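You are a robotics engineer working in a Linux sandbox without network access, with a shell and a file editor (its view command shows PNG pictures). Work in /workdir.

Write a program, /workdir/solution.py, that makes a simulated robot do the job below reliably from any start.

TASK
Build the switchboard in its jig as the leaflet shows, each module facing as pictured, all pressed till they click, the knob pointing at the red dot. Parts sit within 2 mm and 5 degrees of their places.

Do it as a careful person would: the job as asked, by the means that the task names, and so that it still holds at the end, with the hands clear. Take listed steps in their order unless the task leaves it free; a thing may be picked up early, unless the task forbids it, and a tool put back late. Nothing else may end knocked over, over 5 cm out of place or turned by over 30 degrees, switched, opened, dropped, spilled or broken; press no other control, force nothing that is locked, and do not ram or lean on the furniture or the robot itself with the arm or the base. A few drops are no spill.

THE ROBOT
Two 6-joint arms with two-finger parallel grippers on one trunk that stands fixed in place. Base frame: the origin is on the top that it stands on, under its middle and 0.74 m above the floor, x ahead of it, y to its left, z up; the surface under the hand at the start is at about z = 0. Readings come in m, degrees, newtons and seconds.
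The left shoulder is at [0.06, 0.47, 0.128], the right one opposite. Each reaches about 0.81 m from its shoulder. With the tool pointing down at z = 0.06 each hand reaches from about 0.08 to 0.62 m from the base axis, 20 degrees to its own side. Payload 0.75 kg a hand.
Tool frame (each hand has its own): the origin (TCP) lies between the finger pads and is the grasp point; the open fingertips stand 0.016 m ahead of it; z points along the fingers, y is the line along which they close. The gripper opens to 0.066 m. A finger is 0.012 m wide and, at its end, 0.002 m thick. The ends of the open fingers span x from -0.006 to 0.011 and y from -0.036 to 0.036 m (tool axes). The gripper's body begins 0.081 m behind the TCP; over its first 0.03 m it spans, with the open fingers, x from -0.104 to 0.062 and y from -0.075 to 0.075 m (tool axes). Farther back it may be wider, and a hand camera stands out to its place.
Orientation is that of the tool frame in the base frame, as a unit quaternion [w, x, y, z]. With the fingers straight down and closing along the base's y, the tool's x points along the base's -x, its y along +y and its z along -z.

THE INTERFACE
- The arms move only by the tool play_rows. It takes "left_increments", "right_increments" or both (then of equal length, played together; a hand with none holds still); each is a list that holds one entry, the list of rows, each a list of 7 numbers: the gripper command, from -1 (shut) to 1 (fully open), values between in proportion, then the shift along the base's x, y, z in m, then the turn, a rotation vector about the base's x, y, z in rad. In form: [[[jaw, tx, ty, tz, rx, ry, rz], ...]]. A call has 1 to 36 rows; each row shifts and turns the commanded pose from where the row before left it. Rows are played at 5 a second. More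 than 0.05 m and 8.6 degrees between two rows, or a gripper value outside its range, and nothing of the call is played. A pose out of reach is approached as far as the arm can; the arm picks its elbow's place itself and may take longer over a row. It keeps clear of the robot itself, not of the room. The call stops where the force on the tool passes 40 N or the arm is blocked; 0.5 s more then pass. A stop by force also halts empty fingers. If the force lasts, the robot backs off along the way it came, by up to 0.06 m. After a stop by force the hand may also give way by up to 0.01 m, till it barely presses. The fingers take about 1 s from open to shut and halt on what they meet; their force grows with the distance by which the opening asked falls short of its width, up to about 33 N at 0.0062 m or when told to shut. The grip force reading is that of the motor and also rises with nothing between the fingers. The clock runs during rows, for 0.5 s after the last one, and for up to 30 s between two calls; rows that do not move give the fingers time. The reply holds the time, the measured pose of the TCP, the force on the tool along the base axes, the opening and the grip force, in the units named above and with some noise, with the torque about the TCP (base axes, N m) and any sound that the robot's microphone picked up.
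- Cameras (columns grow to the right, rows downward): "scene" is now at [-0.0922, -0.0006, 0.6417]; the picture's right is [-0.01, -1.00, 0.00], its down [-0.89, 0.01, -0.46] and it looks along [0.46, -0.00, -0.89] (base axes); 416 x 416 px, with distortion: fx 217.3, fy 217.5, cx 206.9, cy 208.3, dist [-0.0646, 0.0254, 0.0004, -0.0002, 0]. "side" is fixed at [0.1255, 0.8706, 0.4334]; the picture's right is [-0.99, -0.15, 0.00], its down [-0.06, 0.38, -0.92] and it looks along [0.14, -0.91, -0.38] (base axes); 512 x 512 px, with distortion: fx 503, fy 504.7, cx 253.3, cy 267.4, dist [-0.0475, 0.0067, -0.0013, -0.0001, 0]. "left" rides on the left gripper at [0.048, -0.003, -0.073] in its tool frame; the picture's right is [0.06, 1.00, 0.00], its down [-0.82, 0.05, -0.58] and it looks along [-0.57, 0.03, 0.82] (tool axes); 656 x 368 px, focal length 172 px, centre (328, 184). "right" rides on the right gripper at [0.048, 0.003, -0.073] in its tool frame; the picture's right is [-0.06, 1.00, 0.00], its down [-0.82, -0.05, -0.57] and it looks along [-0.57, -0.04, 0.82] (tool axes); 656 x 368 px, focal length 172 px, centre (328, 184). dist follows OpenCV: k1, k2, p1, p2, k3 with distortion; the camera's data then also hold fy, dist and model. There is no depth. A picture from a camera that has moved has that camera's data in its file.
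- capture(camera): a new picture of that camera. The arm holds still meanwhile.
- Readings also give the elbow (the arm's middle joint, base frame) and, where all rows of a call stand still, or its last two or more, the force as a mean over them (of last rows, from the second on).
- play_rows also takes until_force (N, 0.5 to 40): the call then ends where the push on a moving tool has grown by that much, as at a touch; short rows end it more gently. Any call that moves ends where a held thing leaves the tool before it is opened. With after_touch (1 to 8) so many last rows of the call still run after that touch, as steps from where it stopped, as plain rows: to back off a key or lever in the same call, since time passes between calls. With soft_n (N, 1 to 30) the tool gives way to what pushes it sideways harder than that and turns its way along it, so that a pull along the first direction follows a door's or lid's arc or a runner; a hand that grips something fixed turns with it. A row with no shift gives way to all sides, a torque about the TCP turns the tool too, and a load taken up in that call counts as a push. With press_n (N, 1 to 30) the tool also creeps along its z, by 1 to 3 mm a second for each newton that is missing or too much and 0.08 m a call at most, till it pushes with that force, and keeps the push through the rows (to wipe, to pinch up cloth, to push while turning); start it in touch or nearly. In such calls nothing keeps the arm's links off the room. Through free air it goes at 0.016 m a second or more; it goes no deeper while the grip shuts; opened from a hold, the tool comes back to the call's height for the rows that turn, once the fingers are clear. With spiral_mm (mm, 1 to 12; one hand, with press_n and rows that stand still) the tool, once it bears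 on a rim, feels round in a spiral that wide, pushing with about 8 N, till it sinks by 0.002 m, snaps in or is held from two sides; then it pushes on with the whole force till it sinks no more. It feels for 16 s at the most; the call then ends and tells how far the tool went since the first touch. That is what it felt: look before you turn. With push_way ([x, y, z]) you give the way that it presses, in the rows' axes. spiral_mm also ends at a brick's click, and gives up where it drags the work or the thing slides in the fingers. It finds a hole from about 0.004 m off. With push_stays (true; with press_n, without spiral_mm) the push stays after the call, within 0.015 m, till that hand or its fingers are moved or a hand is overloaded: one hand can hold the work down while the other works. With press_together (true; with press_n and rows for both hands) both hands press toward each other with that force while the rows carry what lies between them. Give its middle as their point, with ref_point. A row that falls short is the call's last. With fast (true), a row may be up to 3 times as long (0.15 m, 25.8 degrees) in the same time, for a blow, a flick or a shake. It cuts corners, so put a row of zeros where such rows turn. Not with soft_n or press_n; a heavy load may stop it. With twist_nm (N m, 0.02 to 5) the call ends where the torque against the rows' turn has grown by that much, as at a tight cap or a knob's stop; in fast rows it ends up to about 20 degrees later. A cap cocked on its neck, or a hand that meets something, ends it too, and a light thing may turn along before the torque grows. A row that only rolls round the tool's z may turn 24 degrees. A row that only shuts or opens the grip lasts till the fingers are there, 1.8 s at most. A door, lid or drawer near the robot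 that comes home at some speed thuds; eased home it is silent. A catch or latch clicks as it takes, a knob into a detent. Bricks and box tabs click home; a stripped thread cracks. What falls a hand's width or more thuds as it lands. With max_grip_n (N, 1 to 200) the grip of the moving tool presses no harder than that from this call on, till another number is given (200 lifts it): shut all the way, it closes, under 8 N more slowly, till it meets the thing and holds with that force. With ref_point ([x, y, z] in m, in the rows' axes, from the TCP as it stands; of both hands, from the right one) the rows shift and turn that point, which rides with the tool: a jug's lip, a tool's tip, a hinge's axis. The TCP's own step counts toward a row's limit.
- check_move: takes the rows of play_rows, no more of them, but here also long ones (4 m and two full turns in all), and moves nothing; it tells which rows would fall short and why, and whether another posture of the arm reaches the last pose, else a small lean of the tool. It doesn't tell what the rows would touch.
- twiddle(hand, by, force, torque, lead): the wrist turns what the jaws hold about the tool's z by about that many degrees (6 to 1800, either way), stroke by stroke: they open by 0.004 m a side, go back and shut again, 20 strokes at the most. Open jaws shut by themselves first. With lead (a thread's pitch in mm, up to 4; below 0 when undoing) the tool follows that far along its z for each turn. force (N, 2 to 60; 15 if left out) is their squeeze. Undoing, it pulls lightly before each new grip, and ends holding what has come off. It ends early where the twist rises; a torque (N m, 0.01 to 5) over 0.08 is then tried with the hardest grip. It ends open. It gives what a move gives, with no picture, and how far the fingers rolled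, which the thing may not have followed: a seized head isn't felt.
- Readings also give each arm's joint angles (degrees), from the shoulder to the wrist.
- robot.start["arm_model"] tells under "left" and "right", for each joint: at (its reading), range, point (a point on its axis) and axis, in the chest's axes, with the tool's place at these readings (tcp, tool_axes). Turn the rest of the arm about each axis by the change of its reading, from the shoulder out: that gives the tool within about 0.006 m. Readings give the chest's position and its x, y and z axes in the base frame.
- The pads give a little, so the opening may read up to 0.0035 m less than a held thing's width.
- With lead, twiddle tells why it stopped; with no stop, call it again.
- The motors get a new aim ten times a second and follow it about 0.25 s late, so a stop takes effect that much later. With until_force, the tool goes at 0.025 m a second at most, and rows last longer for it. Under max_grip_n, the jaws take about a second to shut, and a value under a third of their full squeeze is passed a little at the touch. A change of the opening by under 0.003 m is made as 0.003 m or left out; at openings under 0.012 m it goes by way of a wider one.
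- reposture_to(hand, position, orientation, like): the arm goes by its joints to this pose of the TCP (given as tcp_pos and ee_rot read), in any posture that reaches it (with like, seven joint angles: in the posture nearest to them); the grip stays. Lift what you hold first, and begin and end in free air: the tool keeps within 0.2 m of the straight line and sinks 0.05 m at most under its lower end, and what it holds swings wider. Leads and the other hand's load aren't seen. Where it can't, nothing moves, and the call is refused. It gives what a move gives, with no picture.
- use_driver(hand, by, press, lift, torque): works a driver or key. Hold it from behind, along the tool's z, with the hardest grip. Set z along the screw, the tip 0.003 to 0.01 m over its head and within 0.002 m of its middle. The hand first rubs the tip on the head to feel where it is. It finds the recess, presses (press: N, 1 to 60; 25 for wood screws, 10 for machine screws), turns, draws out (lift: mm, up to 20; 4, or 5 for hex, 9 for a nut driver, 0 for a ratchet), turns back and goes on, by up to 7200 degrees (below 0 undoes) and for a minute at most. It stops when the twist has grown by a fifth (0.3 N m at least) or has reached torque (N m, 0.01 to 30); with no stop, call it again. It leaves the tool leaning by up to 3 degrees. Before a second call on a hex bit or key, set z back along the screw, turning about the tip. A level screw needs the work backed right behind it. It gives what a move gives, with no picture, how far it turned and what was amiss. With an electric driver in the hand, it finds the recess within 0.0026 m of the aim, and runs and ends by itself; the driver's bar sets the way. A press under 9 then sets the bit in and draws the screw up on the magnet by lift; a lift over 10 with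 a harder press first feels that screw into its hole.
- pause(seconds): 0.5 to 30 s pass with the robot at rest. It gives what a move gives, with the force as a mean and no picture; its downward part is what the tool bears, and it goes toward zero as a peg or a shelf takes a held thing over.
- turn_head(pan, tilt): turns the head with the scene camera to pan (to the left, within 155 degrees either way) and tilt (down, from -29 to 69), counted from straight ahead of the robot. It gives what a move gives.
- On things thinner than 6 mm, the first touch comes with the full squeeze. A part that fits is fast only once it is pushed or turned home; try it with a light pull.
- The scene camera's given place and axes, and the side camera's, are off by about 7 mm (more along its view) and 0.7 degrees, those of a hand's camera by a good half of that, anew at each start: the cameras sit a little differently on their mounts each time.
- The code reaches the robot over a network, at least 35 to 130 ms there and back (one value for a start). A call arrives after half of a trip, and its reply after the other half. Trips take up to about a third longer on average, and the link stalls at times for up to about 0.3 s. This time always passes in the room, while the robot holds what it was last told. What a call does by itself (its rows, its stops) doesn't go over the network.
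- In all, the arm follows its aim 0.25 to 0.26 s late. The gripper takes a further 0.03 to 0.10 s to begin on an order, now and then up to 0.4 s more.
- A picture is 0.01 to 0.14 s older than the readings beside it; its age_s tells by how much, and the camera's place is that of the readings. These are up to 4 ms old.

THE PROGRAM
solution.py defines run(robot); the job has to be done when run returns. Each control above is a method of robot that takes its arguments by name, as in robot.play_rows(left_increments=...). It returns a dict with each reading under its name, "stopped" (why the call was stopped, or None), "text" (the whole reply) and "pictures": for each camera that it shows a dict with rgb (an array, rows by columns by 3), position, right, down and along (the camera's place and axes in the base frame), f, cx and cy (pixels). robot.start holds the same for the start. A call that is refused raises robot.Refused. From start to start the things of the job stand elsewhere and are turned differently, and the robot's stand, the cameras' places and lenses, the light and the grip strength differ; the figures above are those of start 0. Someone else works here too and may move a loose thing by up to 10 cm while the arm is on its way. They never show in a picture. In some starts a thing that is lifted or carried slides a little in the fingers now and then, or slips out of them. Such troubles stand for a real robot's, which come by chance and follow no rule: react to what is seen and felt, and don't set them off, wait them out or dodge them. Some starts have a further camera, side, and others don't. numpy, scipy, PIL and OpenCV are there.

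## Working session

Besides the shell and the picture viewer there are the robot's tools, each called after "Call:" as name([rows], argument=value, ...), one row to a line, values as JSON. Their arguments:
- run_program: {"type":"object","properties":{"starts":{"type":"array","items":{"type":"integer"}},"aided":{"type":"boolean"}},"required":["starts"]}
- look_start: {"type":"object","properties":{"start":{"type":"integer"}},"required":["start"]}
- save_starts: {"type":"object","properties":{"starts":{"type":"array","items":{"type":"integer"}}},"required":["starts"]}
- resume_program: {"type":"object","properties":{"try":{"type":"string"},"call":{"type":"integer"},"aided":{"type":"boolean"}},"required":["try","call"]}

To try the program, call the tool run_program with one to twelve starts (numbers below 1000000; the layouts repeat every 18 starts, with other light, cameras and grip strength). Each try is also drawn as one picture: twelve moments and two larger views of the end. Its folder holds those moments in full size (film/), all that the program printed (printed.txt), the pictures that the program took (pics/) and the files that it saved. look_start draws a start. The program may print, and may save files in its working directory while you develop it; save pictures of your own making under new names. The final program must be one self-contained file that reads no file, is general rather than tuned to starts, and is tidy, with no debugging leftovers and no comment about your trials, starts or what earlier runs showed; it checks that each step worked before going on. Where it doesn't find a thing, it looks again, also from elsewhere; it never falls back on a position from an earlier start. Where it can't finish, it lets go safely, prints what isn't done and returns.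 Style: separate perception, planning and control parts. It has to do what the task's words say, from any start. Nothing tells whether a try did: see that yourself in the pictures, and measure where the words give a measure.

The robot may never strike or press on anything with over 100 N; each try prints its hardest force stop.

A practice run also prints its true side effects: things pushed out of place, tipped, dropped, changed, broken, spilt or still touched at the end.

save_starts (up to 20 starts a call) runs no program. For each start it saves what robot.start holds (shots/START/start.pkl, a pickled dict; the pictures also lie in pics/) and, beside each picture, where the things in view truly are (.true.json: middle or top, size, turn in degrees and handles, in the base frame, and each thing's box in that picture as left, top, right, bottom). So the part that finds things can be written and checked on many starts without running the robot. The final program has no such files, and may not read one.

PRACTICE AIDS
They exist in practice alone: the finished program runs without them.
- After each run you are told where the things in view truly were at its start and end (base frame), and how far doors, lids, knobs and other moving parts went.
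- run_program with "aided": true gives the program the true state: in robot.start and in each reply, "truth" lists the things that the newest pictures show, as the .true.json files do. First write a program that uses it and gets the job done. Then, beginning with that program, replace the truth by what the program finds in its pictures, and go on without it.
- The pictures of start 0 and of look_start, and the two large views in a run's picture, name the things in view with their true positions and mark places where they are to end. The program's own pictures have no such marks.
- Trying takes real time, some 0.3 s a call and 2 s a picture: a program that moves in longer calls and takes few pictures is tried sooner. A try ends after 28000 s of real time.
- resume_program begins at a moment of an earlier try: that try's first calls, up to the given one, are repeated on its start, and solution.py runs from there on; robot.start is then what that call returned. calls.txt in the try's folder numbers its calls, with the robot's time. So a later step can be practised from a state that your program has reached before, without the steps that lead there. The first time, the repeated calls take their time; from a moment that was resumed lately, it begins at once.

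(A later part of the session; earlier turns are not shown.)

```bash
cd /workdir; cat src/a_head.py src/c_parts.py src/h_arm.py src/g2_bench.py
```

```text
"""Builds the switchboard in its jig with two soft arms and their hand cameras."""
from contextlib import suppress
from copy import copy
from functools import cache, cached_property
from itertools import product

import cv2
import numpy as np
from scipy.spatial.transform import Rotation

MM = 1e-3
DEG = np.pi / 180
X, Y, Z = np.eye(3)


# ======================================================================================
# Geometry: poses are 4 x 4 matrices, lengths metres, angles radians
# ======================================================================================

def turn(vector):
    """The rotation matrix of a rotation vector."""
    return Rotation.from_rotvec(vector).as_matrix()


def turn_vector(matrix):
    """The rotation vector of a rotation matrix."""
    return Rotation.from_matrix(matrix).as_rotvec()


def pose(position=(0, 0, 0), rotation=np.eye(3)):
    """A pose, or an array of poses from arrays of positions and rotations."""
    position = np.asarray(position, float)
    result = np.zeros(np.broadcast_shapes(position.shape[:-1], rotation.shape[:-2]) + (4, 4))
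    result[..., :3, :3], result[..., :3, 3], result[..., 3, 3] = rotation, position, 1
    return result


def flat_pose(x, y, z, yaw):
    return pose((x, y, z), turn(Z * yaw))


def inverse(frame):
    return pose(-frame[:3, :3].T @ frame[:3, 3], frame[:3, :3].T)


def carry(frame, points):
    return np.asarray(points) @ frame[:3, :3].T + frame[:3, 3]


def difference(target, source):
    """The shift and turn, along the base axes, that take source to target."""
    rotation = target[..., :3, :3] @ np.swapaxes(source[..., :3, :3], -1, -2)
    return np.concatenate([target[..., :3, 3] - source[..., :3, 3], turn_vector(rotation)], axis=-1)


def moved(frame, step):
    """The frame after a shift and a turn about its own origin, both along the base axes."""
    return pose(frame[..., :3, 3] + step[..., :3], turn(step[..., 3:]) @ frame[..., :3, :3])


def shifted(frame, shift):
    return pose(frame[..., :3, 3] + shift, frame[..., :3, :3])


def straight_path(start, end, stride, swing=6 * DEG):
    """Poses from just after start to end, at most a stride and a swing apart."""
    step = difference(end, start)
    count = int(np.ceil(max(length(step[:3]) / stride, length(step[3:]) / swing, 1)))
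    return moved(start, np.outer(np.arange(1, count + 1) / count, step))


def yaw_of(frame):
    """The heading of a thing, taken from its y axis, which is level in every resting pose."""
    return np.arctan2(-frame[0, 1], frame[1, 1])


def wrap(angle, period=2 * np.pi):
    return (angle + period / 2) % period - period / 2


def unit(vectors):
    vectors = np.asarray(vectors, float)
    return vectors / np.maximum(np.linalg.norm(vectors, axis=-1, keepdims=True), 1e-12)


def length(vector):
    return float(np.linalg.norm(vector))
# ======================================================================================
# The parts, in mm, each standing on z = 0 and facing +y as in the leaflet
# ======================================================================================

PITCH, SLOT_DEPTH, DIVIDER = 23.0, 42.1, 2.8
GRID_SIZE, PLATE_SIZE, PLATE_WINDOW = (208.0, 73.5, 10.0), (218.0, 86.0, 9.0), (185.0, 46.7)
JIG_SIZE, RAIL_TOP, STOP_TOP = (269.0, 115.2, 10.5), 30.0, 36.8
MODULE_HEIGHT, MODULE_LENGTH, NARROW, WIDE = 30.0, 45.0, 22.2, 45.2
BODY_HEIGHT, BODY_LENGTH, CAP_OVERHANG = 18.0, 41.0, 1.3
KNOB_WIDTH, KNOB_HEIGHT, SHAFT_TOP = 25.0, 13.5, 38.0
LEAFLET_SIZE, LEAFLET_LEAN = (420.0, 300.0), pose(rotation=turn(X * -28 * DEG))
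FINGER_TIP, FINGER_MIDDLE, FINGER_WIDTH, FOOT_SHADOW = 16.0, 3.4, 9.8, 0.6
FULL_OPENING, SMALL = 66 * MM, 50 * MM
PINCH = pose((FINGER_MIDDLE * MM, 0, FINGER_TIP * MM))


def frame_prisms(size, window, paint):
    zs = (FOOT_SHADOW, size[2])
    return ([box(span(size[0]), (s * window[1] / 2, s * size[1] / 2), zs, paint) for s in (1, -1)]
            + [box((s * window[0] / 2, s * size[0] / 2), span(window[1]), zs, paint) for s in (1, -1)])


def grid_prisms():
    dividers = [box(np.add(span(DIVIDER), k * PITCH), span(SLOT_DEPTH), (FOOT_SHADOW, GRID_SIZE[2]), "grey")
                for k in (-3, -2, -1, 0, 2)]
    return frame_prisms(GRID_SIZE, (8 * PITCH - DIVIDER, SLOT_DEPTH), "grey") + dividers


def jig_prisms():
    prisms = [box(span(JIG_SIZE[0]), span(JIG_SIZE[1]), (2.5, JIG_SIZE[2]), "wood", 1.2)]
    for s in (1, -1):
        prisms.append(box(span(230), (s * 23.5, s * 48.0), (JIG_SIZE[2], RAIL_TOP + 0.7), "wood", 1.2))
        for t in (1, -1):
            prisms.append(box((t * 104.6, t * 115.7), (s * 24, s * 47.7), (RAIL_TOP + 0.7, STOP_TOP), "blue", 2))
            prisms.append(box((t * 85.1, t * 104.6), (s * 37.3, s * 47.7), (RAIL_TOP + 0.7, STOP_TOP), "blue", 2))
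    return prisms


def module_prisms(width):
    return [box(span(width), span(MODULE_LENGTH), (BODY_HEIGHT, MODULE_HEIGHT), "white", 0.6),
            box(span(width - 2 * CAP_OVERHANG), span(BODY_LENGTH), (0, BODY_HEIGHT), "dark", 0.7)]


def printed_dot(centre, diameter, paint):
    return disc(centre, diameter, (MODULE_HEIGHT, MODULE_HEIGHT + 0.1), paint)


def make_shapes():
    paddle = pose((0, 0, 32.4 * MM), turn(X * 5.4 * DEG))
    scale = [printed_dot((17.5 * np.sin(k * np.pi / 3), 17.5 * np.cos(k * np.pi / 3)), 1.4 + 0.45 * k, "dark")
             for k in range(1, 5)]
    return {
        "jig": Shape(jig_prisms(), 3.0),
        "grid": Shape(grid_prisms(), 3.0),
        "plate": Shape(frame_prisms(PLATE_SIZE, PLATE_WINDOW, "cream"), 3.0),
        "pilot": Shape(module_prisms(NARROW) + [box(span(13.4), span(29.6), (30, 32.2), "red", 0.5)], 1.5),
        "rocker": Shape(module_prisms(NARROW) + [
            box(span(17.1), span(38.2), (-4, 0), "white", 0.3, paddle),
            box(span(11.9), (11.2, 17.1), (0, 0.1), "red", 0, paddle)], 1.5),
        "regulator": Shape(module_prisms(WIDE) + scale + [
            disc((0, 0), 5.6, (MODULE_HEIGHT, SHAFT_TOP), "dark", 12),
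            printed_dot((0, 17.5), 4.5, "red")], 1.5),
        "outlet": Shape(module_prisms(WIDE) + [
            printed_dot((0, 12), 8, "dark"),
            printed_dot((9.6, -9.2), 5.6, "dark"), printed_dot((-9.6, -9.2), 5.6, "dark")], 1.5),
        "knob": Shape([disc((0, 0), KNOB_WIDTH, (0, KNOB_HEIGHT), "dark", 32, 0.8),
                       box(span(2.6), (1.0, 11.6), (KNOB_HEIGHT, KNOB_HEIGHT + 0.4), "white")], 1.0),
    }


def finger_prisms(opening):
    """The wedges of both fingers in the tool frame."""
    half = opening / 2 / MM
    return [Prism(rectangle((-16.6, 16.0), (s * (half + 4.2), s * (half + 21.2))),
                  rectangle((-1.5, 8.3), (s * half, s * (half + 1.7))), (-25, FINGER_TIP), "finger")
            for s in (1, -1)]


def knuckle_prisms(opening):
    """The thick roots of the fingers, which fill much of a hand camera's picture."""
    half = opening / 2 / MM
    return [Prism(rectangle((-30, 25), (s * (half + 6), s * (half + 70))),
                  rectangle((-16.6, 19), (s * (half + 3), s * (half + 70))), (-66, -22), "finger")
            for s in (1, -1)]


SHAPES = make_shapes()
NARROW_KINDS, WIDE_KINDS, LARGE_KINDS = ("rocker", "pilot"), ("outlet", "regulator"), ("grid", "plate")
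MODULE_KINDS = NARROW_KINDS + WIDE_KINDS
RESTS = {"upright": np.eye(3), "left side": turn(Y * 85 * DEG), "right side": turn(Y * -85 * DEG),
         "near end": turn(X * 85 * DEG), "far end": turn(X * -85 * DEG), "face down": turn(Y * np.pi)}


def resting(kind, rest, places, yaws, tilt=0 * X):
    """The poses of a part that rests with its middle over the given places (x, y, z of its support)."""
    shape, rotation = SHAPES[kind], turn(tilt) @ RESTS[rest]
    lift = np.r_[-(rotation @ shape.centre)[:2], -(shape.corners @ rotation[2]).min()]
    return pose(places, turn(np.multiply.outer(yaws, Z))) @ pose(lift, rotation)


def rest_of(frame):
    """The name of the resting pose that is nearest to a pose."""
    return max(RESTS, key=lambda rest: RESTS[rest][2] @ frame[2, :3])


def lookalikes(kind):
    """The kinds, each with a turn about z, that share their outline with a kind."""
    if kind in WIDE_KINDS:
        return [(other, quarter * np.pi / 2) for other in WIDE_KINDS for quarter in range(4)]
    if kind in NARROW_KINDS:
        return [("pilot", 0), ("rocker", 0), ("rocker", np.pi)]
    return [(kind, 0), (kind, np.pi)] if kind == "grid" else [(kind, 0)]
# ======================================================================================
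# Control: moving an arm whose joints are soft and have friction
# ======================================================================================

MOST_ROWS, LONGEST_ROW, WIDEST_ROW = 36, 48 * MM, 8.4 * DEG


class Mishap(Exception):
    """Something went otherwise than planned; the step can be tried again."""


class Shortfall(Mishap):
    """An arm came only near to the pose that it was sent to."""


class Unfinished(Exception):
    """The job cannot go on."""


class Arm:
    """Aims each motor beyond its goal by the joint's sag and play, and corrects by the readings."""

    SAG = np.array([0, -1.75, -0.62, -0.35, -0.25, 0]) * DEG
    PLAY = np.array([0.13, 0.62, 0.30, 0.15, 0.17, 0.15]) * DEG
    PLAY_UNDER_LOAD = np.array([0, 0.68, 0, 0, 0, 0]) * DEG
    GIVE_PER_TORQUE = np.array([0.25, 0.25, 0.2, 0.5, 0.45, 2.5]) * DEG

    def __init__(self, robot, side):
        self.robot, self.side = robot, side
        self.chain = Chain(robot.start, side)
        self.model = ArmModel(self.chain)
        self.jaw, self.parked = FULL_OPENING, False
        self.clicks, self.pops = 0, 0
        self.part, self.grasp, self.barred = None, None, []
        self._read(robot.start)
        drawn = robot.start["arm_model"][side]
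        axes = Rotation.from_matrix(np.transpose(drawn["tool_axes"])).as_matrix()
        self.stated_mount = inverse(pose(robot.start[side + "_tcp_pos"], axes)) @ View(robot.start["pictures"][side]).frame
        self.mount = self.stated_mount
        self._settle(np.zeros(6))

    @property
    def tool(self):
        """The true pose of the tool."""
        return self.model.tool(self.joints)

    @property
    def has_hold(self):
        """Whether the fingers are still kept apart by the part that they took."""
        return self.part is not None and self.opening > self.grasp.width - 7 * MM

    def prisms(self):
        """The arm as it stands, for the other arm to avoid."""
        upper, fore, _ = self.chain.links(self.joints)
        elbow = self.chain.shoulder + upper
        return [beam(self.chain.shoulder, elbow, 75), beam(elbow, elbow + fore, 75),
                box((-104, 66), span(160), (-240, FINGER_TIP), "finger", frame=self.tool)]

    def _read(self, reply):
        w, x, y, z = reply[self.side + "_ee_rot"]
        self.joints = self.chain.solve(pose(reply[self.side + "_tcp_pos"], Rotation.from_quat([x, y, z, w]).as_matrix()))
        self.opening, self.clock = reply[self.side + "_grip_width"], reply["clock"]
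        self.force = np.array(reply.get(self.side + "_mean force", reply[self.side + "_force"]))
        self.torque = np.array(reply[self.side + "_wrist_torque"])

    def _play(self, joints):
        return self.PLAY + self.PLAY_UNDER_LOAD * np.abs(self.chain.loads(joints))

    def _lead(self, joints, slack):
        """How far the motors must aim beyond the joints, with the slack (-1 to 1) taken up."""
        return self.SAG * self.chain.loads(joints) + slack * self._play(joints)

    def _settle(self, slack):
        """Takes the motors' aim to be the one that holds the arm where it is read to stand."""
        self.slack, self.aim = slack, self.joints + self._lead(self.joints, slack)

    def _feel_slack(self):
        self.slack = np.clip((self.aim - self.joints - self._lead(self.joints, 0)) / self._play(self.joints), -1, 1)

    def _send(self, aims, rest):
        """Plays the rows that take the motors through these aims, then so many rows of rest."""
        frames = [self.chain.forward(self.aim)]
        for frame in self.chain.forward(np.reshape(aims, (-1, 6))):
            frames.extend(straight_path(frames[-1], frame, LONGEST_ROW, WIDEST_ROW))
        frames = np.array(frames + frames[-1:] * rest)
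        jaw = 2 * self.jaw / FULL_OPENING - 1
        rows = [[jaw, *step] for step in difference(frames[1:], frames[:-1]).tolist()]
        for first in range(0, len(rows), MOST_ROWS):
            try:
                reply = self.robot.play_rows(**{self.side + "_increments": [rows[first:first + MOST_ROWS]]})
            except self.robot.Refused as refusal:
                raise Mishap(f"the {self.side} arm's move was refused") from refusal
            self._read(reply)
            heard = str(reply.get("heard"))
            self.clicks += max(heard.count("snap"), heard.count("click"))
            self.pops += heard.count("pop")
            if reply["stopped"] or (len(aims) and "out of reach" in reply["text"]):
                self._settle(np.zeros(6))
                if reply["stopped"]:
                    raise Mishap(f"the {self.side} arm was stopped")
                raise Shortfall(f"the {self.side} arm fell short")
        self.aim = self.chain.solve(frames[-1])

    def follow_joints(self, path, rest=0, free=True):
        """Takes the joints along a path, a row for each entry. A goal in free air that is not reached is barred."""
        aims, previous, slack = [], self.joints, self.slack
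        for joints in path:
            step = joints - previous
            slack = slack + np.minimum(np.abs(step) / (0.4 * self.PLAY), 1) * (np.sign(step) - slack)
            aims.append(joints + self._lead(joints, slack))
            previous = joints
        try:
            self._send(aims, rest)
        except Mishap:
            if free and (self.part is None or self.has_hold):
                self.barred.append(path[-1])
            raise
        if free:
            self._settle(slack)
        else:
            self._feel_slack()

    def follow(self, path, rest=0, free=True):
        """Takes the tool through some poses, slowly enough that no joint is set swinging."""
        corners, rows = np.vstack([self.joints, self.model.joints(np.array(path))]), []
        for start, end in zip(corners, corners[1:]):
            rows.extend(np.linspace(start, end, int(np.abs(end - start).max() / (6.1 * DEG)) + 2)[1:])
        self.follow_joints(rows, rest, free)

    def go(self, target, stride, rest=0, free=True):
        self.follow(straight_path(self.tool, target, stride), rest=rest, free=free)

    def nudge(self, target):
        """Takes the fingertips a short way by shoulder and wrist, since the other joints' play leads them astray."""
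        moving, matched = [1, 3, 4, 5], [0, 1, 2, 5]
        wanted = difference(target @ PINCH, self.tool @ PINCH)[matched]
        joints = self.joints.copy()
        joints[moving] += np.linalg.solve(self.chain.tip_slopes(joints)[moving][:, matched].T, wanted)
        self.follow_joints([joints], free=False)

    def bear(self, target, forces):
        """Aims beyond a pose, joint by joint, so that the fingertips bear down with these forces in turn."""
        joints = self.model.joints(target)
        levers = -self.chain.tip_slopes(joints)[:, 2]
        self.follow_joints(joints + np.outer(forces, levers * self.GIVE_PER_TORQUE), free=False)

    def set_jaw(self, opening):
        """Opens or shuts the fingers, again if a stop halts them."""
        self.jaw = float(np.clip(opening, 0, FULL_OPENING))
        for _ in range(3):
            with suppress(Mishap):
                self._send([], rest=1)
                return self._feel_slack()
        raise Mishap(f"the {self.side} fingers are blocked")

    def capture(self):
        return self.robot.capture(camera=self.side)["pictures"][self.side]

    def view(self, picture):
        view = View(picture, self.tool @ self.mount)
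        hide_fingers(view, self.tool, self.opening)
        return view

    def look(self):
        return self.view(self.capture())
# ======================================================================================
# Planning: what is known of the bench
# ======================================================================================

class Speck:
    """A place where a thing of one of some kinds may lie: on the table, or on something up to so high."""

    def __init__(self, place, kinds, score, height=0.0):
        self.middle, self.kinds, self.score, self.height = place * (1, 1, 0), kinds, score, height

    @property
    def hull(self):
        return disc(self.middle[:2] / MM, 70, (0, 38 + self.height / MM), "white", 8)


class Bench:
    """The fixtures, the jig with what is fitted in it, the loose parts, and the specks not yet looked at."""

    POST = [disc((0, 0), 116, (0, 55), "dark", 8), beam((0, 0, 0.03), (-0.25, 0, 0.55), 70)]
    ARM_BASE = [disc((0, 0), width, (0, height), "dark", 8).placed(flat_pose(0, 0, 0, np.pi / 8))
                for width, height in ((210, 10), (145, 85), (115, 165))] + [box((-220, 0), span(150), (0, 65), "dark")]

    def __init__(self, arms):
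        self.arms, self.leaflet = arms, []
        self.jig, self.board_shape, self.board_prisms = None, SHAPES["jig"], []
        self.places = np.zeros((0, 3))
        self.loose, self.fitted, self.specks = [], [], []

    @property
    def fixtures(self):
        """The leaflet, and the robot's own post and bases where the arms have found them to be."""
        offset = np.mean([arm.model.shoulder - arm.chain.shoulder for arm in self.arms], axis=0) * (1, 1, 0)
        return (self.leaflet + [prism.placed(pose(offset)) for prism in self.POST]
                + [prism.placed(pose(arm.model.shoulder * (1, 1, 0))) for arm in self.arms for prism in self.ARM_BASE])

    def set_jig(self, jig, leaflet):
        """Takes the jig with its y axis towards the leaflet, which is the way the board is read."""
        away = carry(inverse(jig.frame), leaflet[:3, 3])[1] < 0
        self.jig = Part("jig", jig.frame @ flat_pose(0, 0, 0, np.pi * away))
        width = span(LEAFLET_SIZE[0] + 20)
        self.leaflet = [Prism(rectangle(width, (-5, 200)), rectangle(width, (140, 170)), (0, 275), "white", frame=leaflet)]
        self.board_prisms = [box(span(JIG_SIZE[0]), span(JIG_SIZE[1]), (0, JIG_SIZE[2]), "wood", frame=self.jig.frame),
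                             box(span(232), span(96), (0, STOP_TOP), "wood", frame=self.jig.frame)]

    def add_loose(self, part, marks_read):
        """Takes in a small part; with its marks unread, it is taken for a lookalike that is missing."""
        missing = self.missing()
        if not marks_read and part.kind not in missing:
            part.kind = next((kind for kind, _ in lookalikes(part.kind) if kind in missing), part.kind)
        self.loose.append(part)
        self.specks = [speck for speck in self.specks if length((speck.middle - part.middle)[:2]) > 0.03]

    def add_fitted(self, part, seat):
        self.loose.remove(part)
        self.fitted.append(Part(part.kind, seat))
        self.board_prisms.append(self.fitted[-1].hull)
        to_jig = inverse(self.jig.frame)
        self.board_shape = Shape([prism.placed(to_jig @ each.frame)
                                  for each in [self.jig] + self.fitted for prism in each.shape.prisms], 3.0)
        x, y, z = np.abs(self.board_shape.points.T) / MM
        in_dark_channel = (x < 106) & (y < 24) & (z < GRID_TOP - 1)
        self.board_shape.keep_edges(~in_dark_channel)

    def forget(self, part, stray=0.0):
        """Gives up the pose of a part that may have strayed so far, keeping its place as the first to look at."""
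        if part in self.loose:
            self.loose.remove(part)
            kinds = MODULE_KINDS if part.kind in MODULE_KINDS else (part.kind,)
            self.specks.append(Speck(part.middle, kinds, 2.0, MODULE_TOP * MM * self.on_board(part, stray)))

    def missing(self):
        """The kinds of which not all parts are accounted for."""
        known = [part.kind for part in self.loose + self.fitted]
        wanted = [step[0] for step in STEPS]
        return {kind for kind in wanted if known.count(kind) < wanted.count(kind)}

    def clicks_owed(self):
        """How many latches, of the fitted parts and of the next one, are not heard to hold. The grid has none."""
        return len(self.fitted) - sum(arm.clicks - arm.pops for arm in self.arms)

    def on_board(self, part, margin=0.0):
        """Whether a part reaches over the jig, or to within a margin of it."""
        points = part_balls(part.shape, part.frame)[:, :3]
        return self.jig.hull.distance(points * (1, 1, 0) + 0.01 * Z).min() < margin

    def solids(self, without=None):
        """Shapes and poses of the known things, as a camera would see them."""
        return [part.solid for part in [self.jig] + self.fitted + self.loose if part is not without]

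    def cover(self):
        """Prisms round everything known."""
        return (self.fixtures + self.board_prisms + [part.hull for part in self.loose]
                + [prism for arm in self.arms if arm.parked for prism in arm.prisms()])

    def room(self, arm, without=None, at_board=False):
        missing = self.missing()
        parts = [part for part in self.loose if part is not without]
        board = self.board_prisms + [part.hull for part in parts if self.on_board(part)]
        things = ([part for part in parts if not self.on_board(part)]
                  + [speck for speck in self.specks if speck.score > 0.3 and missing & set(speck.kinds)])
        prisms = (self.fixtures + [thing.hull for thing in things]
                  + [prism for other in self.arms if other is not arm and other.parked for prism in other.prisms()])
        return Room(arm, prisms, board) if at_board else Room(arm, prisms + board)
```

```bash
cd /workdir; cat src/g1_planning.py
```

```text
# ======================================================================================
# Planning: the room to move in
# ======================================================================================

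EASY_REACH, LEAST_STEADY_ELBOW, AMPLE_ROOM = 0.585, 50 * DEG, 40 * MM
DOWN, CAMERA = np.diag([-1.0, 1.0, -1.0]), (46, 0, -84)

# The robot refuses to bring a hand, by its readings, nearer than a berth to the core (radius, height) of its base.
BASE_CORE, BASE_BERTH = np.array([80, 62]) * MM, 38 * MM


def hand_balls(opening):
    """Balls (x, y, z, radius) in the tool frame round the fingers, and round the rest of the hand."""
    half = opening / 2 / MM
    finger = [(0.5, 1, 14, 3), (6.5, 1, 14, 3), (-1, 3, 8, 5), (6.5, 3, 8, 5), (-3, 5.5, 0, 7), (7, 5.5, 0, 7),
              (-5, 9, -12, 10), (7, 9, -12, 10), (0, 12, -26, 18)]
    fingers = [(x, side * (half + y), z, radius) for x, y, z, radius in finger for side in (1, -1)]
    body = [(0, side * (half + 18), -50, 25) for side in (1, -1)] + [(0, y, -92, 30) for y in (-55, -20, 20, 55)]
    body += [(*CAMERA, 26), (-50, 0, -102, 28), (-85, 0, -102, 30), (0, 0, -140, 48), (0, 0, -195, 48)]
    return np.array(fingers) * MM, np.array(body) * MM


def part_balls(shape, frame):
    """Balls that fill a part's box closely enough that no other part fits between them."""
    axes = [np.linspace(-half, half, 2 + int(half / (15 * MM))) for half in shape.half]
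    points = np.stack(np.meshgrid(*axes), axis=-1).reshape(-1, 3) + shape.centre
    return np.c_[carry(frame, points), np.full(len(points), 6 * MM)]


def place_balls(frames, balls):
    return balls[:, :3] @ np.swapaxes(frames[:, :3, :3], 1, 2) + frames[:, None, :3, 3]


def gap(centres, radii, prisms):
    """For each row of balls, its least distance from the prisms, up to ample room."""
    gaps = np.full(centres.shape[:2], AMPLE_ROOM)
    radii = np.broadcast_to(radii, gaps.shape)
    for prism in prisms:
        low, high = prism.corners.min(0) - AMPLE_ROOM, prism.corners.max(0) + AMPLE_ROOM
        near = centres[..., 2] - radii < high[2]
        for axis in (0, 1):
            near &= (centres[..., axis] - radii < high[axis]) & (centres[..., axis] + radii > low[axis])
        gaps[near] = np.minimum(gaps[near], prism.distance(centres[near]) - radii[near])
    return gaps.min(axis=1)


def cheapest(options):
    """Of tuples that begin with a cost, the rest of the cheapest one; None if none is possible."""
    cost, *rest = min(options, key=lambda option: option[0], default=(np.inf,))
    return rest if np.isfinite(cost) else None


def strain(margins):
    """The cost of coming near the ends of the joints' ranges; infinite beyond them."""
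    ease = np.array([3, 8, 8, 8, 8, 8]) * DEG
    return np.where(margins.min(axis=-1) > 0, np.exp(-np.abs(margins) / ease).sum(axis=-1), np.inf)


def unsteadiness(joints):
    """The cost of doing fine work with a nearly straight elbow."""
    return np.exp((LEAST_STEADY_ELBOW - joints[..., 2]) / (8 * DEG))


def obliqueness(tools):
    """The cost of doing fine work with a leaning tool."""
    lean = np.linalg.norm(tools[..., :2, 2], axis=-1)
    return 2.3 * lean + 8 * np.maximum(lean - 0.3, 0)


def row_path(model, corners):
    """Joints, a row apart, through some corners: rounded, and gentle at both ends."""
    fine = np.vstack([np.linspace(a, b, 12, endpoint=False) for a, b in zip(corners, corners[1:])] + [corners[-1]])
    tools = model.tool(fine)
    steps = difference(tools[1:], tools[:-1])
    rows = np.maximum(np.linalg.norm(steps[:, :3], axis=1) / (38 * MM), np.linalg.norm(steps[:, 3:], axis=1) / (7.5 * DEG))
    clock = np.r_[0, np.cumsum(rows)]
    ticks = np.linspace(0, clock[-1], int(clock[-1]) + 2)
    path = np.stack([np.interp(ticks, clock, joint) for joint in fine.T], axis=1)
    path = np.vstack([path[:1], path, path[-1:], path[-1:]])
    return (path[:-2] + path[1:-1] + path[2:]) / 3


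class Room:
    """The room that an arm has among prisms; only its fingers and load may come near the touchable ones."""

    def __init__(self, arm, prisms, touchable=()):
        self.arm, self.prisms, self.touchable = arm, list(prisms), list(touchable)

    def raised(self, tools, rise):
        """Tool poses lifted by so much, and drawn in where they would leave the arm's reach."""
        chain = self.arm.chain
        tools = shifted(tools, np.multiply.outer(rise, Z))
        wrist = tools[..., :3, 3] - chain.hand * tools[..., :3, 2] - chain.shoulder
        level = wrist * (1, 1, 0)
        excess = np.linalg.norm(level, axis=-1) - np.sqrt(np.maximum(EASY_REACH ** 2 - wrist[..., 2] ** 2, 0))
        return shifted(tools, -np.clip(excess, 0, rise)[..., None] * unit(level))

    def clearance(self, joints, opening, load=None):
        """For an array of joints, how far the hand, its load and the forearm stay from everything."""
        tools, shoulder = self.arm.model.tool(joints), self.arm.model.shoulder
        fingers, body = hand_balls(opening)
        from_base = self._from_base(joints, np.vstack([fingers, body]))
        fingers = fingers if load is None else np.vstack([fingers, load])
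        upper, fore, _ = self.arm.chain.links(joints)
        forearm = shoulder + upper[:, None] + np.linspace(0.2, 0.8, 4)[:, None] * fore[:, None]
        hand = place_balls(tools, body)
        share = np.clip(np.einsum("nbi,ni->nb", hand - shoulder, upper) / self.arm.chain.upper ** 2, 0, 1)
        from_upper_arm = np.linalg.norm(hand - shoulder - share[..., None] * upper[:, None], axis=2) - 35 * MM
        return np.min([from_base, gap(place_balls(tools, fingers), fingers[:, 3], self.prisms),
                       gap(hand, body[:, 3], self.prisms + self.touchable), gap(forearm, 45 * MM, self.prisms),
                       (np.minimum(hand[..., 2], from_upper_arm) - body[:, 3]).min(axis=1)], axis=0)

    def _from_base(self, joints, balls):
        """For an array of joints, how much nearer to its base the robot would let the hand's balls come."""
        x, y, z = (place_balls(self.arm.chain.forward(joints), balls) - self.arm.chain.shoulder * (1, 1, 0)).T
        beyond = np.maximum(np.stack([np.hypot(x, y), z], axis=-1) - BASE_CORE, 0)
        return (np.linalg.norm(beyond, axis=-1).T - balls[:, 3]).min(axis=1) - BASE_BERTH

    def cost(self, tools, opening, margin=0.0):
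        """How awkward and how cramped each of an array of tool poses is; infinite if impossible."""
        joints = self.arm.model.joints(tools)
        cost = strain(self.arm.chain.margins(joints))
        for barred in self.arm.barred:
            cost += 3 * np.exp(-np.sum(((joints - barred) / (12 * DEG)) ** 2, axis=-1))
        possible = np.isfinite(cost)
        if possible.any():
            room = self.clearance(joints[possible], opening) - margin
            cost[possible] += np.where(room > 0, 2 * np.exp(-np.abs(room) / (7 * MM)), np.inf)
        return cost

    def route(self, goal, opening, load=None):
        """The joints, row by row, of a short and clear way to a tool pose; None if there is none."""
        chain, model, ends = self.arm.chain, self.arm.model, np.array([self.arm.tool, goal])
        first, last = self.arm.joints, model.joints(goal)
        least_room = min(2 * MM, self.clearance(np.array([first, last]), opening, load).min() - 2 * MM)
        best, best_cost = None, np.inf
        for height in (0.0, 0.085, 0.12, 0.16, 0.22, 0.3):
            lifted = self.raised(ends, np.maximum(height - ends[:, 2, 3], 0))
            high = model.joints(lifted)
            middle = model.tool(high.mean(axis=0))
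            inward = lifted[:, :3, 3].mean(axis=0) - middle[:3, 3]
            outward = unit((middle[:3, 3] - chain.shoulder) * (1, 1, 0))
            for detour in (0 * inward, inward, inward - 0.08 * outward, 0.08 * outward):
                corners = np.array([first, high[0], model.joints(shifted(middle, detour)), high[1], last])
                corners[1:-1] = np.clip(corners[1:-1], chain.lowest, chain.highest)
                path = row_path(model, corners)
                between = np.vstack([path, (path[1:] + path[:-1]) / 2])
                tools = model.tool(between)
                low = np.vstack([hand_balls(opening)[0]] + ([] if load is None else [load]))
                over_table = (place_balls(tools, low)[..., 2] - low[:, 3]).min(axis=1)
                room = np.minimum(self.clearance(between, opening, load), over_table)
                cost = len(path) + 12 * np.sum(np.exp(-np.minimum(room, AMPLE_ROOM) / (7 * MM)))
                if room.min() > least_room and cost < best_cost:
                    best, best_cost = path, cost
            if best is not None and best_cost < 1.3 * len(best):
                break
        return best


def downward_rotations(leans, step):
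    """Tool rotations that point down or lean any way by these angles, headings a step apart; all in degrees."""
    headings = spin(2, np.arange(0, 360, step) * DEG)
    tilts = [0 * X] + [heading @ X * lean * DEG for lean in leans for heading in headings]
    return (turn(tilts)[:, None] @ headings @ DOWN).reshape(-1, 3, 3)


def touching(points, rotations):
    """The tool poses with these rotations whose fingertips meet a level face at the points."""
    lowest_corners = pose(np.outer(np.sign(rotations[:, 2, 0].round(3)), FINGER_WIDTH / 2 * MM * X))
    return pose(points, rotations) @ lowest_corners @ inverse(PINCH)


def kept_above(tools, height):
    """Tool poses, raised where need be so that no corner of the fingertips is under a height."""
    lowest = (tools @ PINCH)[:, 2, 3] - FINGER_WIDTH / 2 * MM * np.abs(tools[:, 2, 0])
    return shifted(tools, np.outer(np.maximum(height - lowest, 0), Z))


def look_pose(rooms, place):
    """The arm and tool pose from which a place on the table is best seen; None if it cannot be."""
    rotations = downward_rotations((15, 30, 45), 30)
    distances = np.repeat([0.07, 0.1, 0.14], len(rotations))
    tools = pose(place, np.tile(rotations, (3, 1, 1))) @ pose(-0.025 * X - np.outer(distances, Z))
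    poorness = 12 * distances + 1.3 * np.linalg.norm(tools[:, :2, 2], axis=1)
    options = []
    for room in rooms:
        arm = room.arm
        travel = np.abs(arm.model.joints(tools) - arm.joints).max(axis=1)
        cost = room.cost(tools, FULL_OPENING, 5 * MM) + poorness + 0.15 * travel + 0.4 * arm.parked
        options.append((cost.min(), arm, tools[cost.argmin()]))
    return cheapest(options)


def calibration_poses(room, jig):
    """Tool poses, as unlike each other as may be, from which an arm's camera sees the jig."""
    heading = spin(2, np.arctan2(*(jig[:3, 3] - room.arm.chain.shoulder)[1::-1]))
    poses = []
    for out, aside, height, yaw, roll, pitch in (
            (-0.05, 0, 0.15, 0, 0, 0), (-0.08, 0, 0.13, 0, 0, -25), (-0.06, 0.04, 0.13, 0, -25, 0),
            (-0.03, 0.03, 0.11, 80, 0, 0), (-0.06, -0.04, 0.13, -30, 25, 0), (-0.04, -0.03, 0.12, -80, 0, 0),
            (-0.01, 0, 0.10, -150, 0, -10)):
        rotation = heading @ turn(np.array([roll, pitch, 0]) * DEG) @ spin(2, yaw * DEG) @ DOWN
        options = np.array([pose(jig[:3, 3] + heading @ (out - back, aside, height + up) + ahead * X, rotation)
                            for ahead in (0, 0.04, 0.08) for back, up in ((0, 0), (0.03, 0), (0.06, 0), (0.03, 0.04), (0.1, 0.02))])
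        poses.extend(options[room.cost(options, FULL_OPENING, 20 * MM) < 1.5][:1])
    return poses


# ======================================================================================
# Planning: how to hold each part, and the moves that take it to its seat
# ======================================================================================

STANDOFF, LIFT, CARRYING_HEIGHT, NEARLY_SHUT = 60 * MM, 40 * MM, 85 * MM, 4 * MM
REGRASP_COST = 1.2
SEAT_TURNS = {"pilot": (0, np.pi), "plate": (0, np.pi)}


class Grasp:
    """A tool pose in a part's frame, and the turns of the part in its seat for which it will do.

    In a rough grasp the part's pose is not well known, so it can only be put down and looked at again.
    """

    def __init__(self, tool, width, opening, seat_turns=(), rough=False):
        self.tool, self.width, self.opening, self.seat_turns, self.rough = tool, width, opening, seat_turns, rough

    def as_taken(self, tool):
        """This grasp when made with the tool at another pose: the fingers square and centre the part."""
        pinch = self.tool @ PINCH
        slip = difference(inverse(pinch) @ tool @ PINCH, np.eye(4)) * (1, 0, 1, 0, 1, 0)
        return Grasp(pinch @ moved(np.eye(4), slip) @ inverse(PINCH), self.width, self.opening, self.seat_turns, self.rough)


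def pinches(point, closing, leans, width, opening, seat_turns=()):
    """Grasps with the fingertips by a point (mm), closing along y as turned by closing, leaning about that line."""
    grasps = []
    for lean in leans:
        for flip in (0, np.pi):
            rotation = closing @ spin(1, lean * DEG) @ spin(2, flip) @ DOWN
            tool = pose(np.multiply(point, MM) + 1.5 * MM * rotation[:, 2], rotation) @ inverse(PINCH)
            grasps.append(Grasp(tool, width * MM, opening * MM, seat_turns if abs(lean) < 40 else ()))
    return grasps


@cache
def grasps_for(kind):
    along_x, along_y, along_z = spin(2, np.pi / 2), np.eye(3), spin(0, np.pi / 2)
    slight = (0, 15, -15)
    steep = tuple(side * lean for lean in (31, 38, 46, 53, 60, 88, 128, 140) for side in (1, -1)) + (180,)
    slanted = (0, 20, -20, 35, -35, 50, -50)
    if kind == "grid":
        end, rail = (GRID_SIZE[0] - 8 * PITCH + DIVIDER) / 2, (GRID_SIZE[1] - SLOT_DEPTH) / 2
        by_dividers = pinches((-PITCH / 2, 0, 4.5), along_x, slight + slanted[3:], PITCH + DIVIDER, 44, (0,))
        seeing_past_it = [grasp for grasp in by_dividers if abs(carry(grasp.tool, np.multiply(CAMERA, MM))[1]) > 30 * MM]
        return (seeing_past_it
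                + [grasp for x in span(GRID_SIZE[0] - end) for grasp in pinches((x, 0, 4.5), along_x, slanted, end, 30)]
                + [grasp for y in span(GRID_SIZE[1] - rail) for grasp in pinches((PITCH, y, 4.5), along_y, slanted, rail, 36)])
    if kind == "plate":
        end, rail = np.subtract(PLATE_SIZE[:2], PLATE_WINDOW) / 2
        return ([grasp for x, seat_turn in ((8, 0), (-8, np.pi)) for y in span(PLATE_SIZE[1] - rail)
                 for grasp in pinches((x, y, 7.4), along_y, slight + (25, -25) + slanted[3:], rail, 40, (seat_turn,))]
                + [grasp for x in span(PLATE_SIZE[0] - end) for grasp in pinches((x, 0, 4.5), along_x, slanted, end, 36)])
    if kind == "knob":  # The fingers keep off its pointer, so that the camera can read that.
        return ([grasp for yaw in np.arange(60, 121, 15) * DEG
                 for grasp in pinches((0, 0, 7.0), spin(2, yaw), slight + slanted[3:], KNOB_WIDTH, 45, (0,))]
                + pinches((0, 0, KNOB_HEIGHT / 2), along_y, steep, KNOB_WIDTH, 45))
    width, seat_turns = NARROW if kind in NARROW_KINDS else WIDE, SEAT_TURNS.get(kind, (0,))
< truncated lines 268-282 >
            if askew[2, 2] < -0.4 and opening > across + 5 * MM and askew[2, 3] > abs(askew[2, 1]) * opening / 2 + 3 * MM:
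                tool = inverse(part.frame) @ askew @ inverse(PINCH)
                yield Grasp(tool, grasp.width, opening, rough=True), abs(skew) / 40 + abs(roll) / 20


def grasp_as_held(kind, tool):
    """The grasp for a tool pose seen in a part's frame; it will not do for seating if far from all planned ones."""
    grasps = grasps_for(kind)
    slips = [difference(tool @ PINCH, grasp.tool @ PINCH) / np.repeat([5 * MM, 16 * DEG], 3) for grasp in grasps]
    nearest = int(np.argmin(np.linalg.norm(slips, axis=1)))
    planned = grasps[nearest]
    return Grasp(tool, planned.width, planned.opening, planned.seat_turns if length(slips[nearest]) < 1.2 else ())


class MovePlanner:
    """Finds the cheapest chain of moves from where a part is to its seat, by way of free places."""

    def __init__(self, bench, part, seat):
        self.bench, self.part, self.seat = bench, part, seat
        self.rooms = [bench.room(arm, part) for arm in bench.arms]
        self.choices = [(room, grasp) for room in self.rooms for grasp in grasps_for(part.kind)]

    def first_grasp(self):
        """The arm and the grasp to pick the part up with, or None."""
        picking = [self._picking(room, grasp) for room, grasp in self.choices]
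        return next(((room.arm, grasp) for (room, grasp), _ in self._search(np.array(picking))), None)

    def rough_grasp(self):
        """An arm and a grasp that will do to move the part elsewhere, or None."""
        return cheapest((self._picking(room, grasp) + extra, room.arm, grasp)
                        for (grasp, extra), room in product(rough_grasps(self.part), self.rooms))

    def slide(self):
        """An arm, its pose on top of a small part and a shift along the table to where it can be taken; or None."""
        within_reach = any(np.isfinite(self._picking(*choice)) for choice in self.choices)
        if within_reach or self.part.shape.radius > SMALL or self.bench.on_board(self.part):
            return None
        shifts = np.array([spin(2, way * DEG) @ X * far for far in (0.035, 0.06, 0.09) for way in range(0, 360, 20)])
        balls = part_balls(self.part.shape, self.part.frame)
        gaps = np.array([gap(balls[:, :3] + share * shifts[:, None], balls[:, 3], self.rooms[0].prisms)
                         for share in np.linspace(0, 1, 7)])
        ends = shifted(self.part.frame, shifts)
        off_table = np.linalg.norm(self.part.middle + shifts[:, None] - self.bench.places, axis=2).min(axis=1)
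        taking = np.min([self._handling(*choice, ends) for choice in self.choices], axis=0)
        taking += 5 * np.linalg.norm(shifts, axis=1) + 20 * off_table
        taking[gaps.min(axis=0) < np.minimum(gaps[0], 5 * MM) - 1 * MM] = np.inf
        top = np.r_[self.part.middle[:2], self.part.hull.corners[:, 2].max()]
        tools, options = touching(top, downward_rotations((12, 24, 35, 45), 15)), []
        for room in self.rooms:
            setting = room.cost(tools, NEARLY_SHUT) + room.cost(room.raised(tools, LIFT), NEARLY_SHUT)
            setting += 0.3 * obliqueness(tools)
            best = np.argsort(setting)[:60]
            for index in np.argsort(taking)[:12]:
                cost = setting[best] + sum(room.cost(shifted(tools[best], share * shifts[index]), NEARLY_SHUT)
                                           for share in (0.5, 1)) / 2
                options.append((cost.min() + taking[index], room.arm, tools[best[cost.argmin()]], shifts[index]))
        return cheapest(options)

    def destination(self, arm, grasp):
        """Where an arm should take the part that it holds so: the seat, a resting pose, or None."""
        self.choices.append((self.bench.room(arm, self.part), grasp))
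        picking = np.r_[np.full(len(self.choices) - 1, np.inf), 0]
        found = [target for _, target in self._search(picking)]
        self.choices.pop()
        return found[0] if found else None

    def resting_pose(self, arm, grasp):
        """A handy pose in which an arm can put the part that it holds so back on the same side, or None."""
        frames, detours = self._stops([rest_of(self.part.frame)], 90)
        cost = self._handling(self.bench.room(arm, self.part), grasp, frames) + detours
        cost += np.min([np.minimum(self._handling(*choice, frames), 10) for choice in self.choices], axis=0)
        return frames[cost.argmin()] if np.isfinite(cost).any() else None

    def _picking(self, room, grasp):
        """The cost of picking the part up where it lies. On the board, the fingers may have to brush that."""
        cost = self._handling(room, grasp, self.part.frame[None])[0]
        if np.isinf(cost) and self.bench.on_board(self.part):
            return 3 + self._handling(self.bench.room(room.arm, self.part, at_board=True), grasp, self.part.frame[None])[0]
        return cost

    def _search(self, picking):
        """The best first choice and its target, in a list that is empty if there is none."""
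        seating, seats = zip(*(self._seating(room.arm, grasp) for room, grasp in self.choices))
        best, best_cost = [], np.inf
        stages = (((), 0, REGRASP_COST + 0.3), (("upright",), 45, 2 * REGRASP_COST + 1.0),
                  (("upright", "left side", "right side"), 70, np.inf))
        for rests, count, good_enough in stages:
            to_go, targets = np.array(seating), list(seats)
            if rests:
                frames, detours = self._stops(rests if self.part.shape.radius < SMALL else rests[:1], count)
                useful = np.isfinite(np.minimum(picking, seating)) | (len(rests) > 1)
                handling = np.array([self._handling(*choice, frames) if wanted else np.full(len(frames), np.inf)
                                     for choice, wanted in zip(self.choices, useful)])
                for _ in range(3 if len(frames) else 0):
                    by_stop = handling + detours + REGRASP_COST + (handling + to_go[:, None]).min(axis=0)
                    for index in np.flatnonzero(by_stop.min(axis=1) < to_go):
                        to_go[index], targets[index] = by_stop[index].min(), frames[by_stop[index].argmin()]
            index = np.argmin(picking + to_go)
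            if picking[index] + to_go[index] < best_cost:
                best, best_cost = [(self.choices[index], targets[index])], picking[index] + to_go[index]
            if best_cost < good_enough:
                break
        return best

    def _stops(self, rests, count):
        """Resting poses at the free places that are least out of the way, and the cost of each detour."""
        places, prisms = self.bench.places, self.rooms[0].prisms
        free = gap(places[:, None] + 0.02 * Z, min(self.part.shape.half[:2]) + 30 * MM, prisms) > 0
        detours = (np.linalg.norm(places - self.seat[:3, 3], axis=1)
                   + 0.5 * np.linalg.norm(places - self.part.frame[:3, 3], axis=1))
        yaws = np.arange(0, 360, 30) * DEG
        chosen = np.flatnonzero(free)[np.argsort(detours[free])[:count]]
        frames = np.array([resting(self.part.kind, rest, places[index], yaws) for index in chosen for rest in rests])
        frames, balls = frames.reshape(-1, 4, 4), part_balls(self.part.shape, np.eye(4))
        clear = gap(place_balls(frames, balls), balls[:, 3], prisms) > 15 * MM
        return frames[clear], np.repeat(detours[chosen], len(rests) * len(yaws))[clear]

    @staticmethod
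    def _handling(room, grasp, frames):
        """The cost of picking up or putting down a part at each of these poses."""
        tools = frames @ grasp.tool
        cost = np.where(tools[:, 2, 2] < -np.cos(62 * DEG), 0.25 * (1 + tools[:, 2, 2]), np.inf)
        for share, poses in ((0.6, tools), (0.2, tools @ pose(-STANDOFF * Z)), (0.2, room.raised(tools, LIFT))):
            possible = np.isfinite(cost)
            if possible.any():
                cost[possible] += share * room.cost(poses[possible], grasp.opening)
        return cost

    def _seating(self, arm, grasp):
        """The cost of seating the part with a grasp, and the part's pose in its seat."""
        options = [(np.inf, None)]
        for seat_turn in grasp.seat_turns:
            room, seat = self.bench.room(arm, self.part, at_board=True), self.seat @ flat_pose(0, 0, 0, seat_turn)
            tool = seat @ grasp.tool
            above = room.cost(room.raised(tool, CARRYING_HEIGHT - seat[2, 3])[None], grasp.opening)[0]
            if np.isfinite(above):
                entering = ENTRIES[self.part.kind].best_way(room, seat, grasp)[0]
                options.append((0.3 * above + 0.7 * entering + obliqueness(tool), seat))
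        return min(options, key=lambda option: option[0])


# ======================================================================================
# Planning: the order of the job, and how each part is led into its seat
# ======================================================================================

GRID_TOP = RAIL_TOP + GRID_SIZE[2]
MODULE_SEAT = GRID_TOP - BODY_HEIGHT
MODULE_TOP = MODULE_SEAT + MODULE_HEIGHT
STEPS = [("grid", 0.0, RAIL_TOP), ("pilot", -3.5 * PITCH, MODULE_SEAT), ("rocker", -2.5 * PITCH, MODULE_SEAT),
         ("rocker", -1.5 * PITCH, MODULE_SEAT), ("rocker", -0.5 * PITCH, MODULE_SEAT),
         ("regulator", PITCH, MODULE_SEAT), ("outlet", 3 * PITCH, MODULE_SEAT), ("plate", 0.0, GRID_TOP),
         ("knob", PITCH, MODULE_TOP + 0.5)]


class Entry:
    """A way into a seat, one corner first: that corner dips in well clear, slides home and guides the rest.

    Each key gives, in mm, how far the corner is clear in x and in y and how deep under the rim it is,
    and what share of the rise the opposite edges still have in x and in y. The first keys lie in free air.
    """

    FREE_KEYS = 4

    def __init__(self, size, rim, least_depth, rise, keys, sides=(1, -1), is_window=False, scatter=1.2):
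        self.size, self.rim, self.rise, self.is_window = np.array(size), rim, np.array(rise), is_window
        self.least_depth = least_depth
        self.aim_offsets = MM * np.array([(0, 0, 0), (0, 0, -1.5), (scatter, 0, -1), (-scatter, 0, -1),
                                          (0, scatter, 0), (0, -scatter, 0)])
        steps = list(keys[:self.FREE_KEYS])
        for key in keys[self.FREE_KEYS:]:
            change = np.abs(np.subtract(key, steps[-1])) * np.r_[1, 1, 0.7, rise]
            steps.extend(np.linspace(steps[-1], key, int(change.max() / 1.3) + 2)[1:])
        self.ways = {corner: np.array([self._pose(np.array(key), np.array(corner)) for key in steps])
                     for corner in product(sides, (1, -1))}

    def _pose(self, key, corner):
        slope = key[3:] * self.rise / self.size * corner
        rotation, low = turn([-slope[1], slope[0], 0]), np.r_[self.size / 2 * corner, 0]
        clear = key[:2] * corner * (1 if self.is_window else -1)
        return pose((low + np.r_[clear, self.rim - key[2]] - rotation @ low) * MM, rotation)

    def has_entered(self, frame):
        """Whether a part at this pose in its seat's frame is in line with the seat and under its rim."""
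        offset = difference(frame, np.eye(4))
        return length(offset[:2]) < 3.5 * MM and length(offset[3:]) < 10 * DEG and offset[2] < (self.rim - self.least_depth) * MM

    def best_way(self, room, seat, grasp):
        """The cost of the least awkward way in, and the part's poses along it in its seat's frame.

        A part held to one side goes in with its other side first.
        """
        ways = [way for (_, side), way in self.ways.items() if side * (grasp.tool @ PINCH)[1, 3] < 20 * MM]
        tools = seat @ np.array([[way[0], way[len(way) // 3 + 1], np.eye(4)] for way in ways]) @ grasp.tool
        joints = room.arm.model.joints(tools)
        cost = room.cost(tools.reshape(-1, 4, 4), grasp.opening).reshape(len(ways), -1).mean(axis=1)
        cost += unsteadiness(joints).max(axis=1)
        leeway = room.arm.chain.margins(joints).min(axis=2).sum(axis=1)
        return cost.min(), ways[np.lexsort((-leeway, cost))[0]]


# Where a module slides, its tilt changes too, so that the wrist makes that move and not the stiff shoulder.
MODULE_KEYS = [(-1, 3.5, -29, 0.9, 1), (-1, 3.5, -18, 0.9, 1), (-1, 3.5, -11, 0.9, 1), (-1, 3.5, -5.5, 0.9, 1),
               (3.3, 3.5, -2.5, 1, 1), (3.3, 3.5, 2.8, 1, 1), (-3, -3, 3.3, 0.82, 0.75),
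               (-3, -3, 7.5, 0.35, 0.35), (-1.5, -1.5, 9.5, 0, 0), (0, 0, 12, 0, 0)]
FRAME_KEYS = [(2, 2.5, -24, 1, 1), (2, 2.5, -14, 1, 1), (2, 2.5, -8, 1, 1), (2, 2.5, -3, 1, 1),
              (2, 2.5, 4, 1, 1), (-2.7, 2.5, 4, 0.4, 1), (-2.7, 2.5, 4.5, 0, 1),
              (-1, -2.7, 4.5, 0, 0.8), (-0.5, -1.5, 5.5, 0, 0), (0, 0, 6, 0, 0)]
KNOB_KEYS = [(0, 0, depth, 0, 0) for depth in (-22, -13, -9, -6, 5)]
ENTRIES = {
    "grid": Entry(GRID_SIZE[:2], STOP_TOP - RAIL_TOP, 2.0, (7, 8), FRAME_KEYS),
    "plate": Entry(PLATE_WINDOW, MODULE_TOP - GRID_TOP, 1.0, (7, 7), FRAME_KEYS, is_window=True),
    "knob": Entry((5.6, 5.6), SHAFT_TOP - MODULE_HEIGHT - 0.5, 2.3, (0, 0), KNOB_KEYS, is_window=True, scatter=0.5),
    **{kind: Entry((width - 2 * CAP_OVERHANG, BODY_LENGTH), GRID_TOP - MODULE_SEAT, 5.0, (rise, 5), MODULE_KEYS, sides)
       for kind, width, rise, sides in (("pilot", NARROW, 3.5, (1, -1)), ("rocker", NARROW, 3.5, (1,)),
                                        ("regulator", WIDE, 5, (1,)), ("outlet", WIDE, 5, (1,)))},
}

# The opening of the fingertips that press a part home, and the height at which they meet it, in mm.
# A rocker is pressed over its pivot, where it does not rock.
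PRESSES = {"pilot": (4, 32.2), "rocker": (4, 32.4), "regulator": (31, MODULE_HEIGHT), "outlet": (4, MODULE_HEIGHT),
           "plate": (64, PLATE_SIZE[2]), "knob": (4, KNOB_HEIGHT)}


def lies_in(part, seat):
    """Whether a part that is not held has sunk into a seat with all its corners, and is not turned in it."""
    offset = inverse(seat) @ part.frame
    shifts = carry(offset, part.shape.corners) - part.shape.corners
    return (np.abs(shifts[:, :2]).max() < 4.5 * MM and shifts[:, 2].max() < 0.65 * ENTRIES[part.kind].rim * MM
            and abs(yaw_of(offset)) < 6 * DEG)


def press_pose(rooms, kind, seat):
    """The arm, its tool pose and its opening for pressing a part home; None if no arm can."""
    opening, height = np.multiply(PRESSES[kind], MM)
    leans = np.repeat([0, 15, -15, 32, -32], 2) * DEG
    tools = seat @ touching(height * Z, spin(1, leans) @ spin(2, np.tile([0, np.pi], 5)) @ DOWN)
    options = []
    for room in rooms:
        joints = room.arm.model.joints(tools)
        cost = (room.cost(tools, opening) + room.cost(room.raised(tools, LIFT), opening) + unsteadiness(joints)
                + obliqueness(tools) + 0.15 * np.abs(joints - room.arm.joints).max(axis=1) + 0.4 * room.arm.parked)
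        options.append((cost.min(), room.arm, tools[cost.argmin()], opening))
    return cheapest(options)
```

```bash
cd /workdir; cat runs/046_start154/printed.txt; grep -n -i -E "plate|mishap" runs/046_start154/dbg.txt | tail -60 | cut -c1-220
```

```text
Mishap: the plate is not held fit for seating
Mishap: the left arm was stopped
2:#4 8s jig (0.353,0.032,0.000) upright y-90 [('grid', '(0.157,0.091,0.000) upright y79'), ('plate', '(0.491,0.444,0.000) upright y130')]
222:#311 490s PICK left plate (0.491,0.444,0.000) upright y130 lean 15 w20 
223:#314 498s    refit plate -> plate 1.00 [-8.7 -7.6 -2.4 -0.7  0.6  0.1]
224:#316 500s    refit plate -> plate 0.99 [-0.   0.4 -0.  -0.5  0.3 -0.1]
226:#320 505s    held plate -> 1.00 slip [-0.3  0.1  0.  -0.1 -0.   0.1]
227:#320 505s SEAT left plate
228:#322 511s    held plate -> 0.86 slip [-9.2 -0.   0.7 -1.2  1.5 -0.1]
230:#322 511s !!! MISHAP <run_path>.Mishap: the plate is not held fit for seating ['_persist', '_fit', '_move', 'seat', '_enter', '_sight_held']
231:#323 512s PUT left plate (0.350,0.240,-0.001) upright y180
232:#324 517s !!! MISHAP <run_path>.Mishap: the left arm was stopped ['_persist', '_fit', '_move', 'put_down', 'travel', '_drive', 'follow_joints', '_send']
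233:#327 520s examine plate [0.35  0.239] 2.0
234:#327 520s    recognise [0.35  0.239] -> plate 1.27 (0.343,0.236,-0.002) upright y1
235:#327 520s PICK left plate (0.343,0.236,-0.002) upright y1 lean 15 w20 
236:#329 524s    refit plate -> plate 0.99 [ 0.1 -0.2  0.1 -0.4 -0.1  0. ]
237:#331 526s    refit plate -> plate 0.97 [ 0.  -0.3  0.1 -0.5 -0.  -0. ]
239:#335 531s    held plate -> 0.99 slip [-0.   0.2 -0.   0.  -0.1  0.1]
240:#335 531s SEAT left plate
241:#337 536s    held plate -> 0.93 slip [-0.3 -0.1 -0.  -0.1  0.   0.1]
245:#340 538s    held plate -> 0.95 slip [-0.1  0.1 -0.   0.1  0.   0. ]
250:#344 546s    held plate -> 0.95 slip [-0.  -0.  -0.  -0.   0.  -0.1]
255:#349 551s    refit plate -> plate 1.00 [-0.2  0.3  0.6 -0.   0.   0. ]
257:#349 551s  PRESS plate owed 1
266:#361 565s SECURED plate
```

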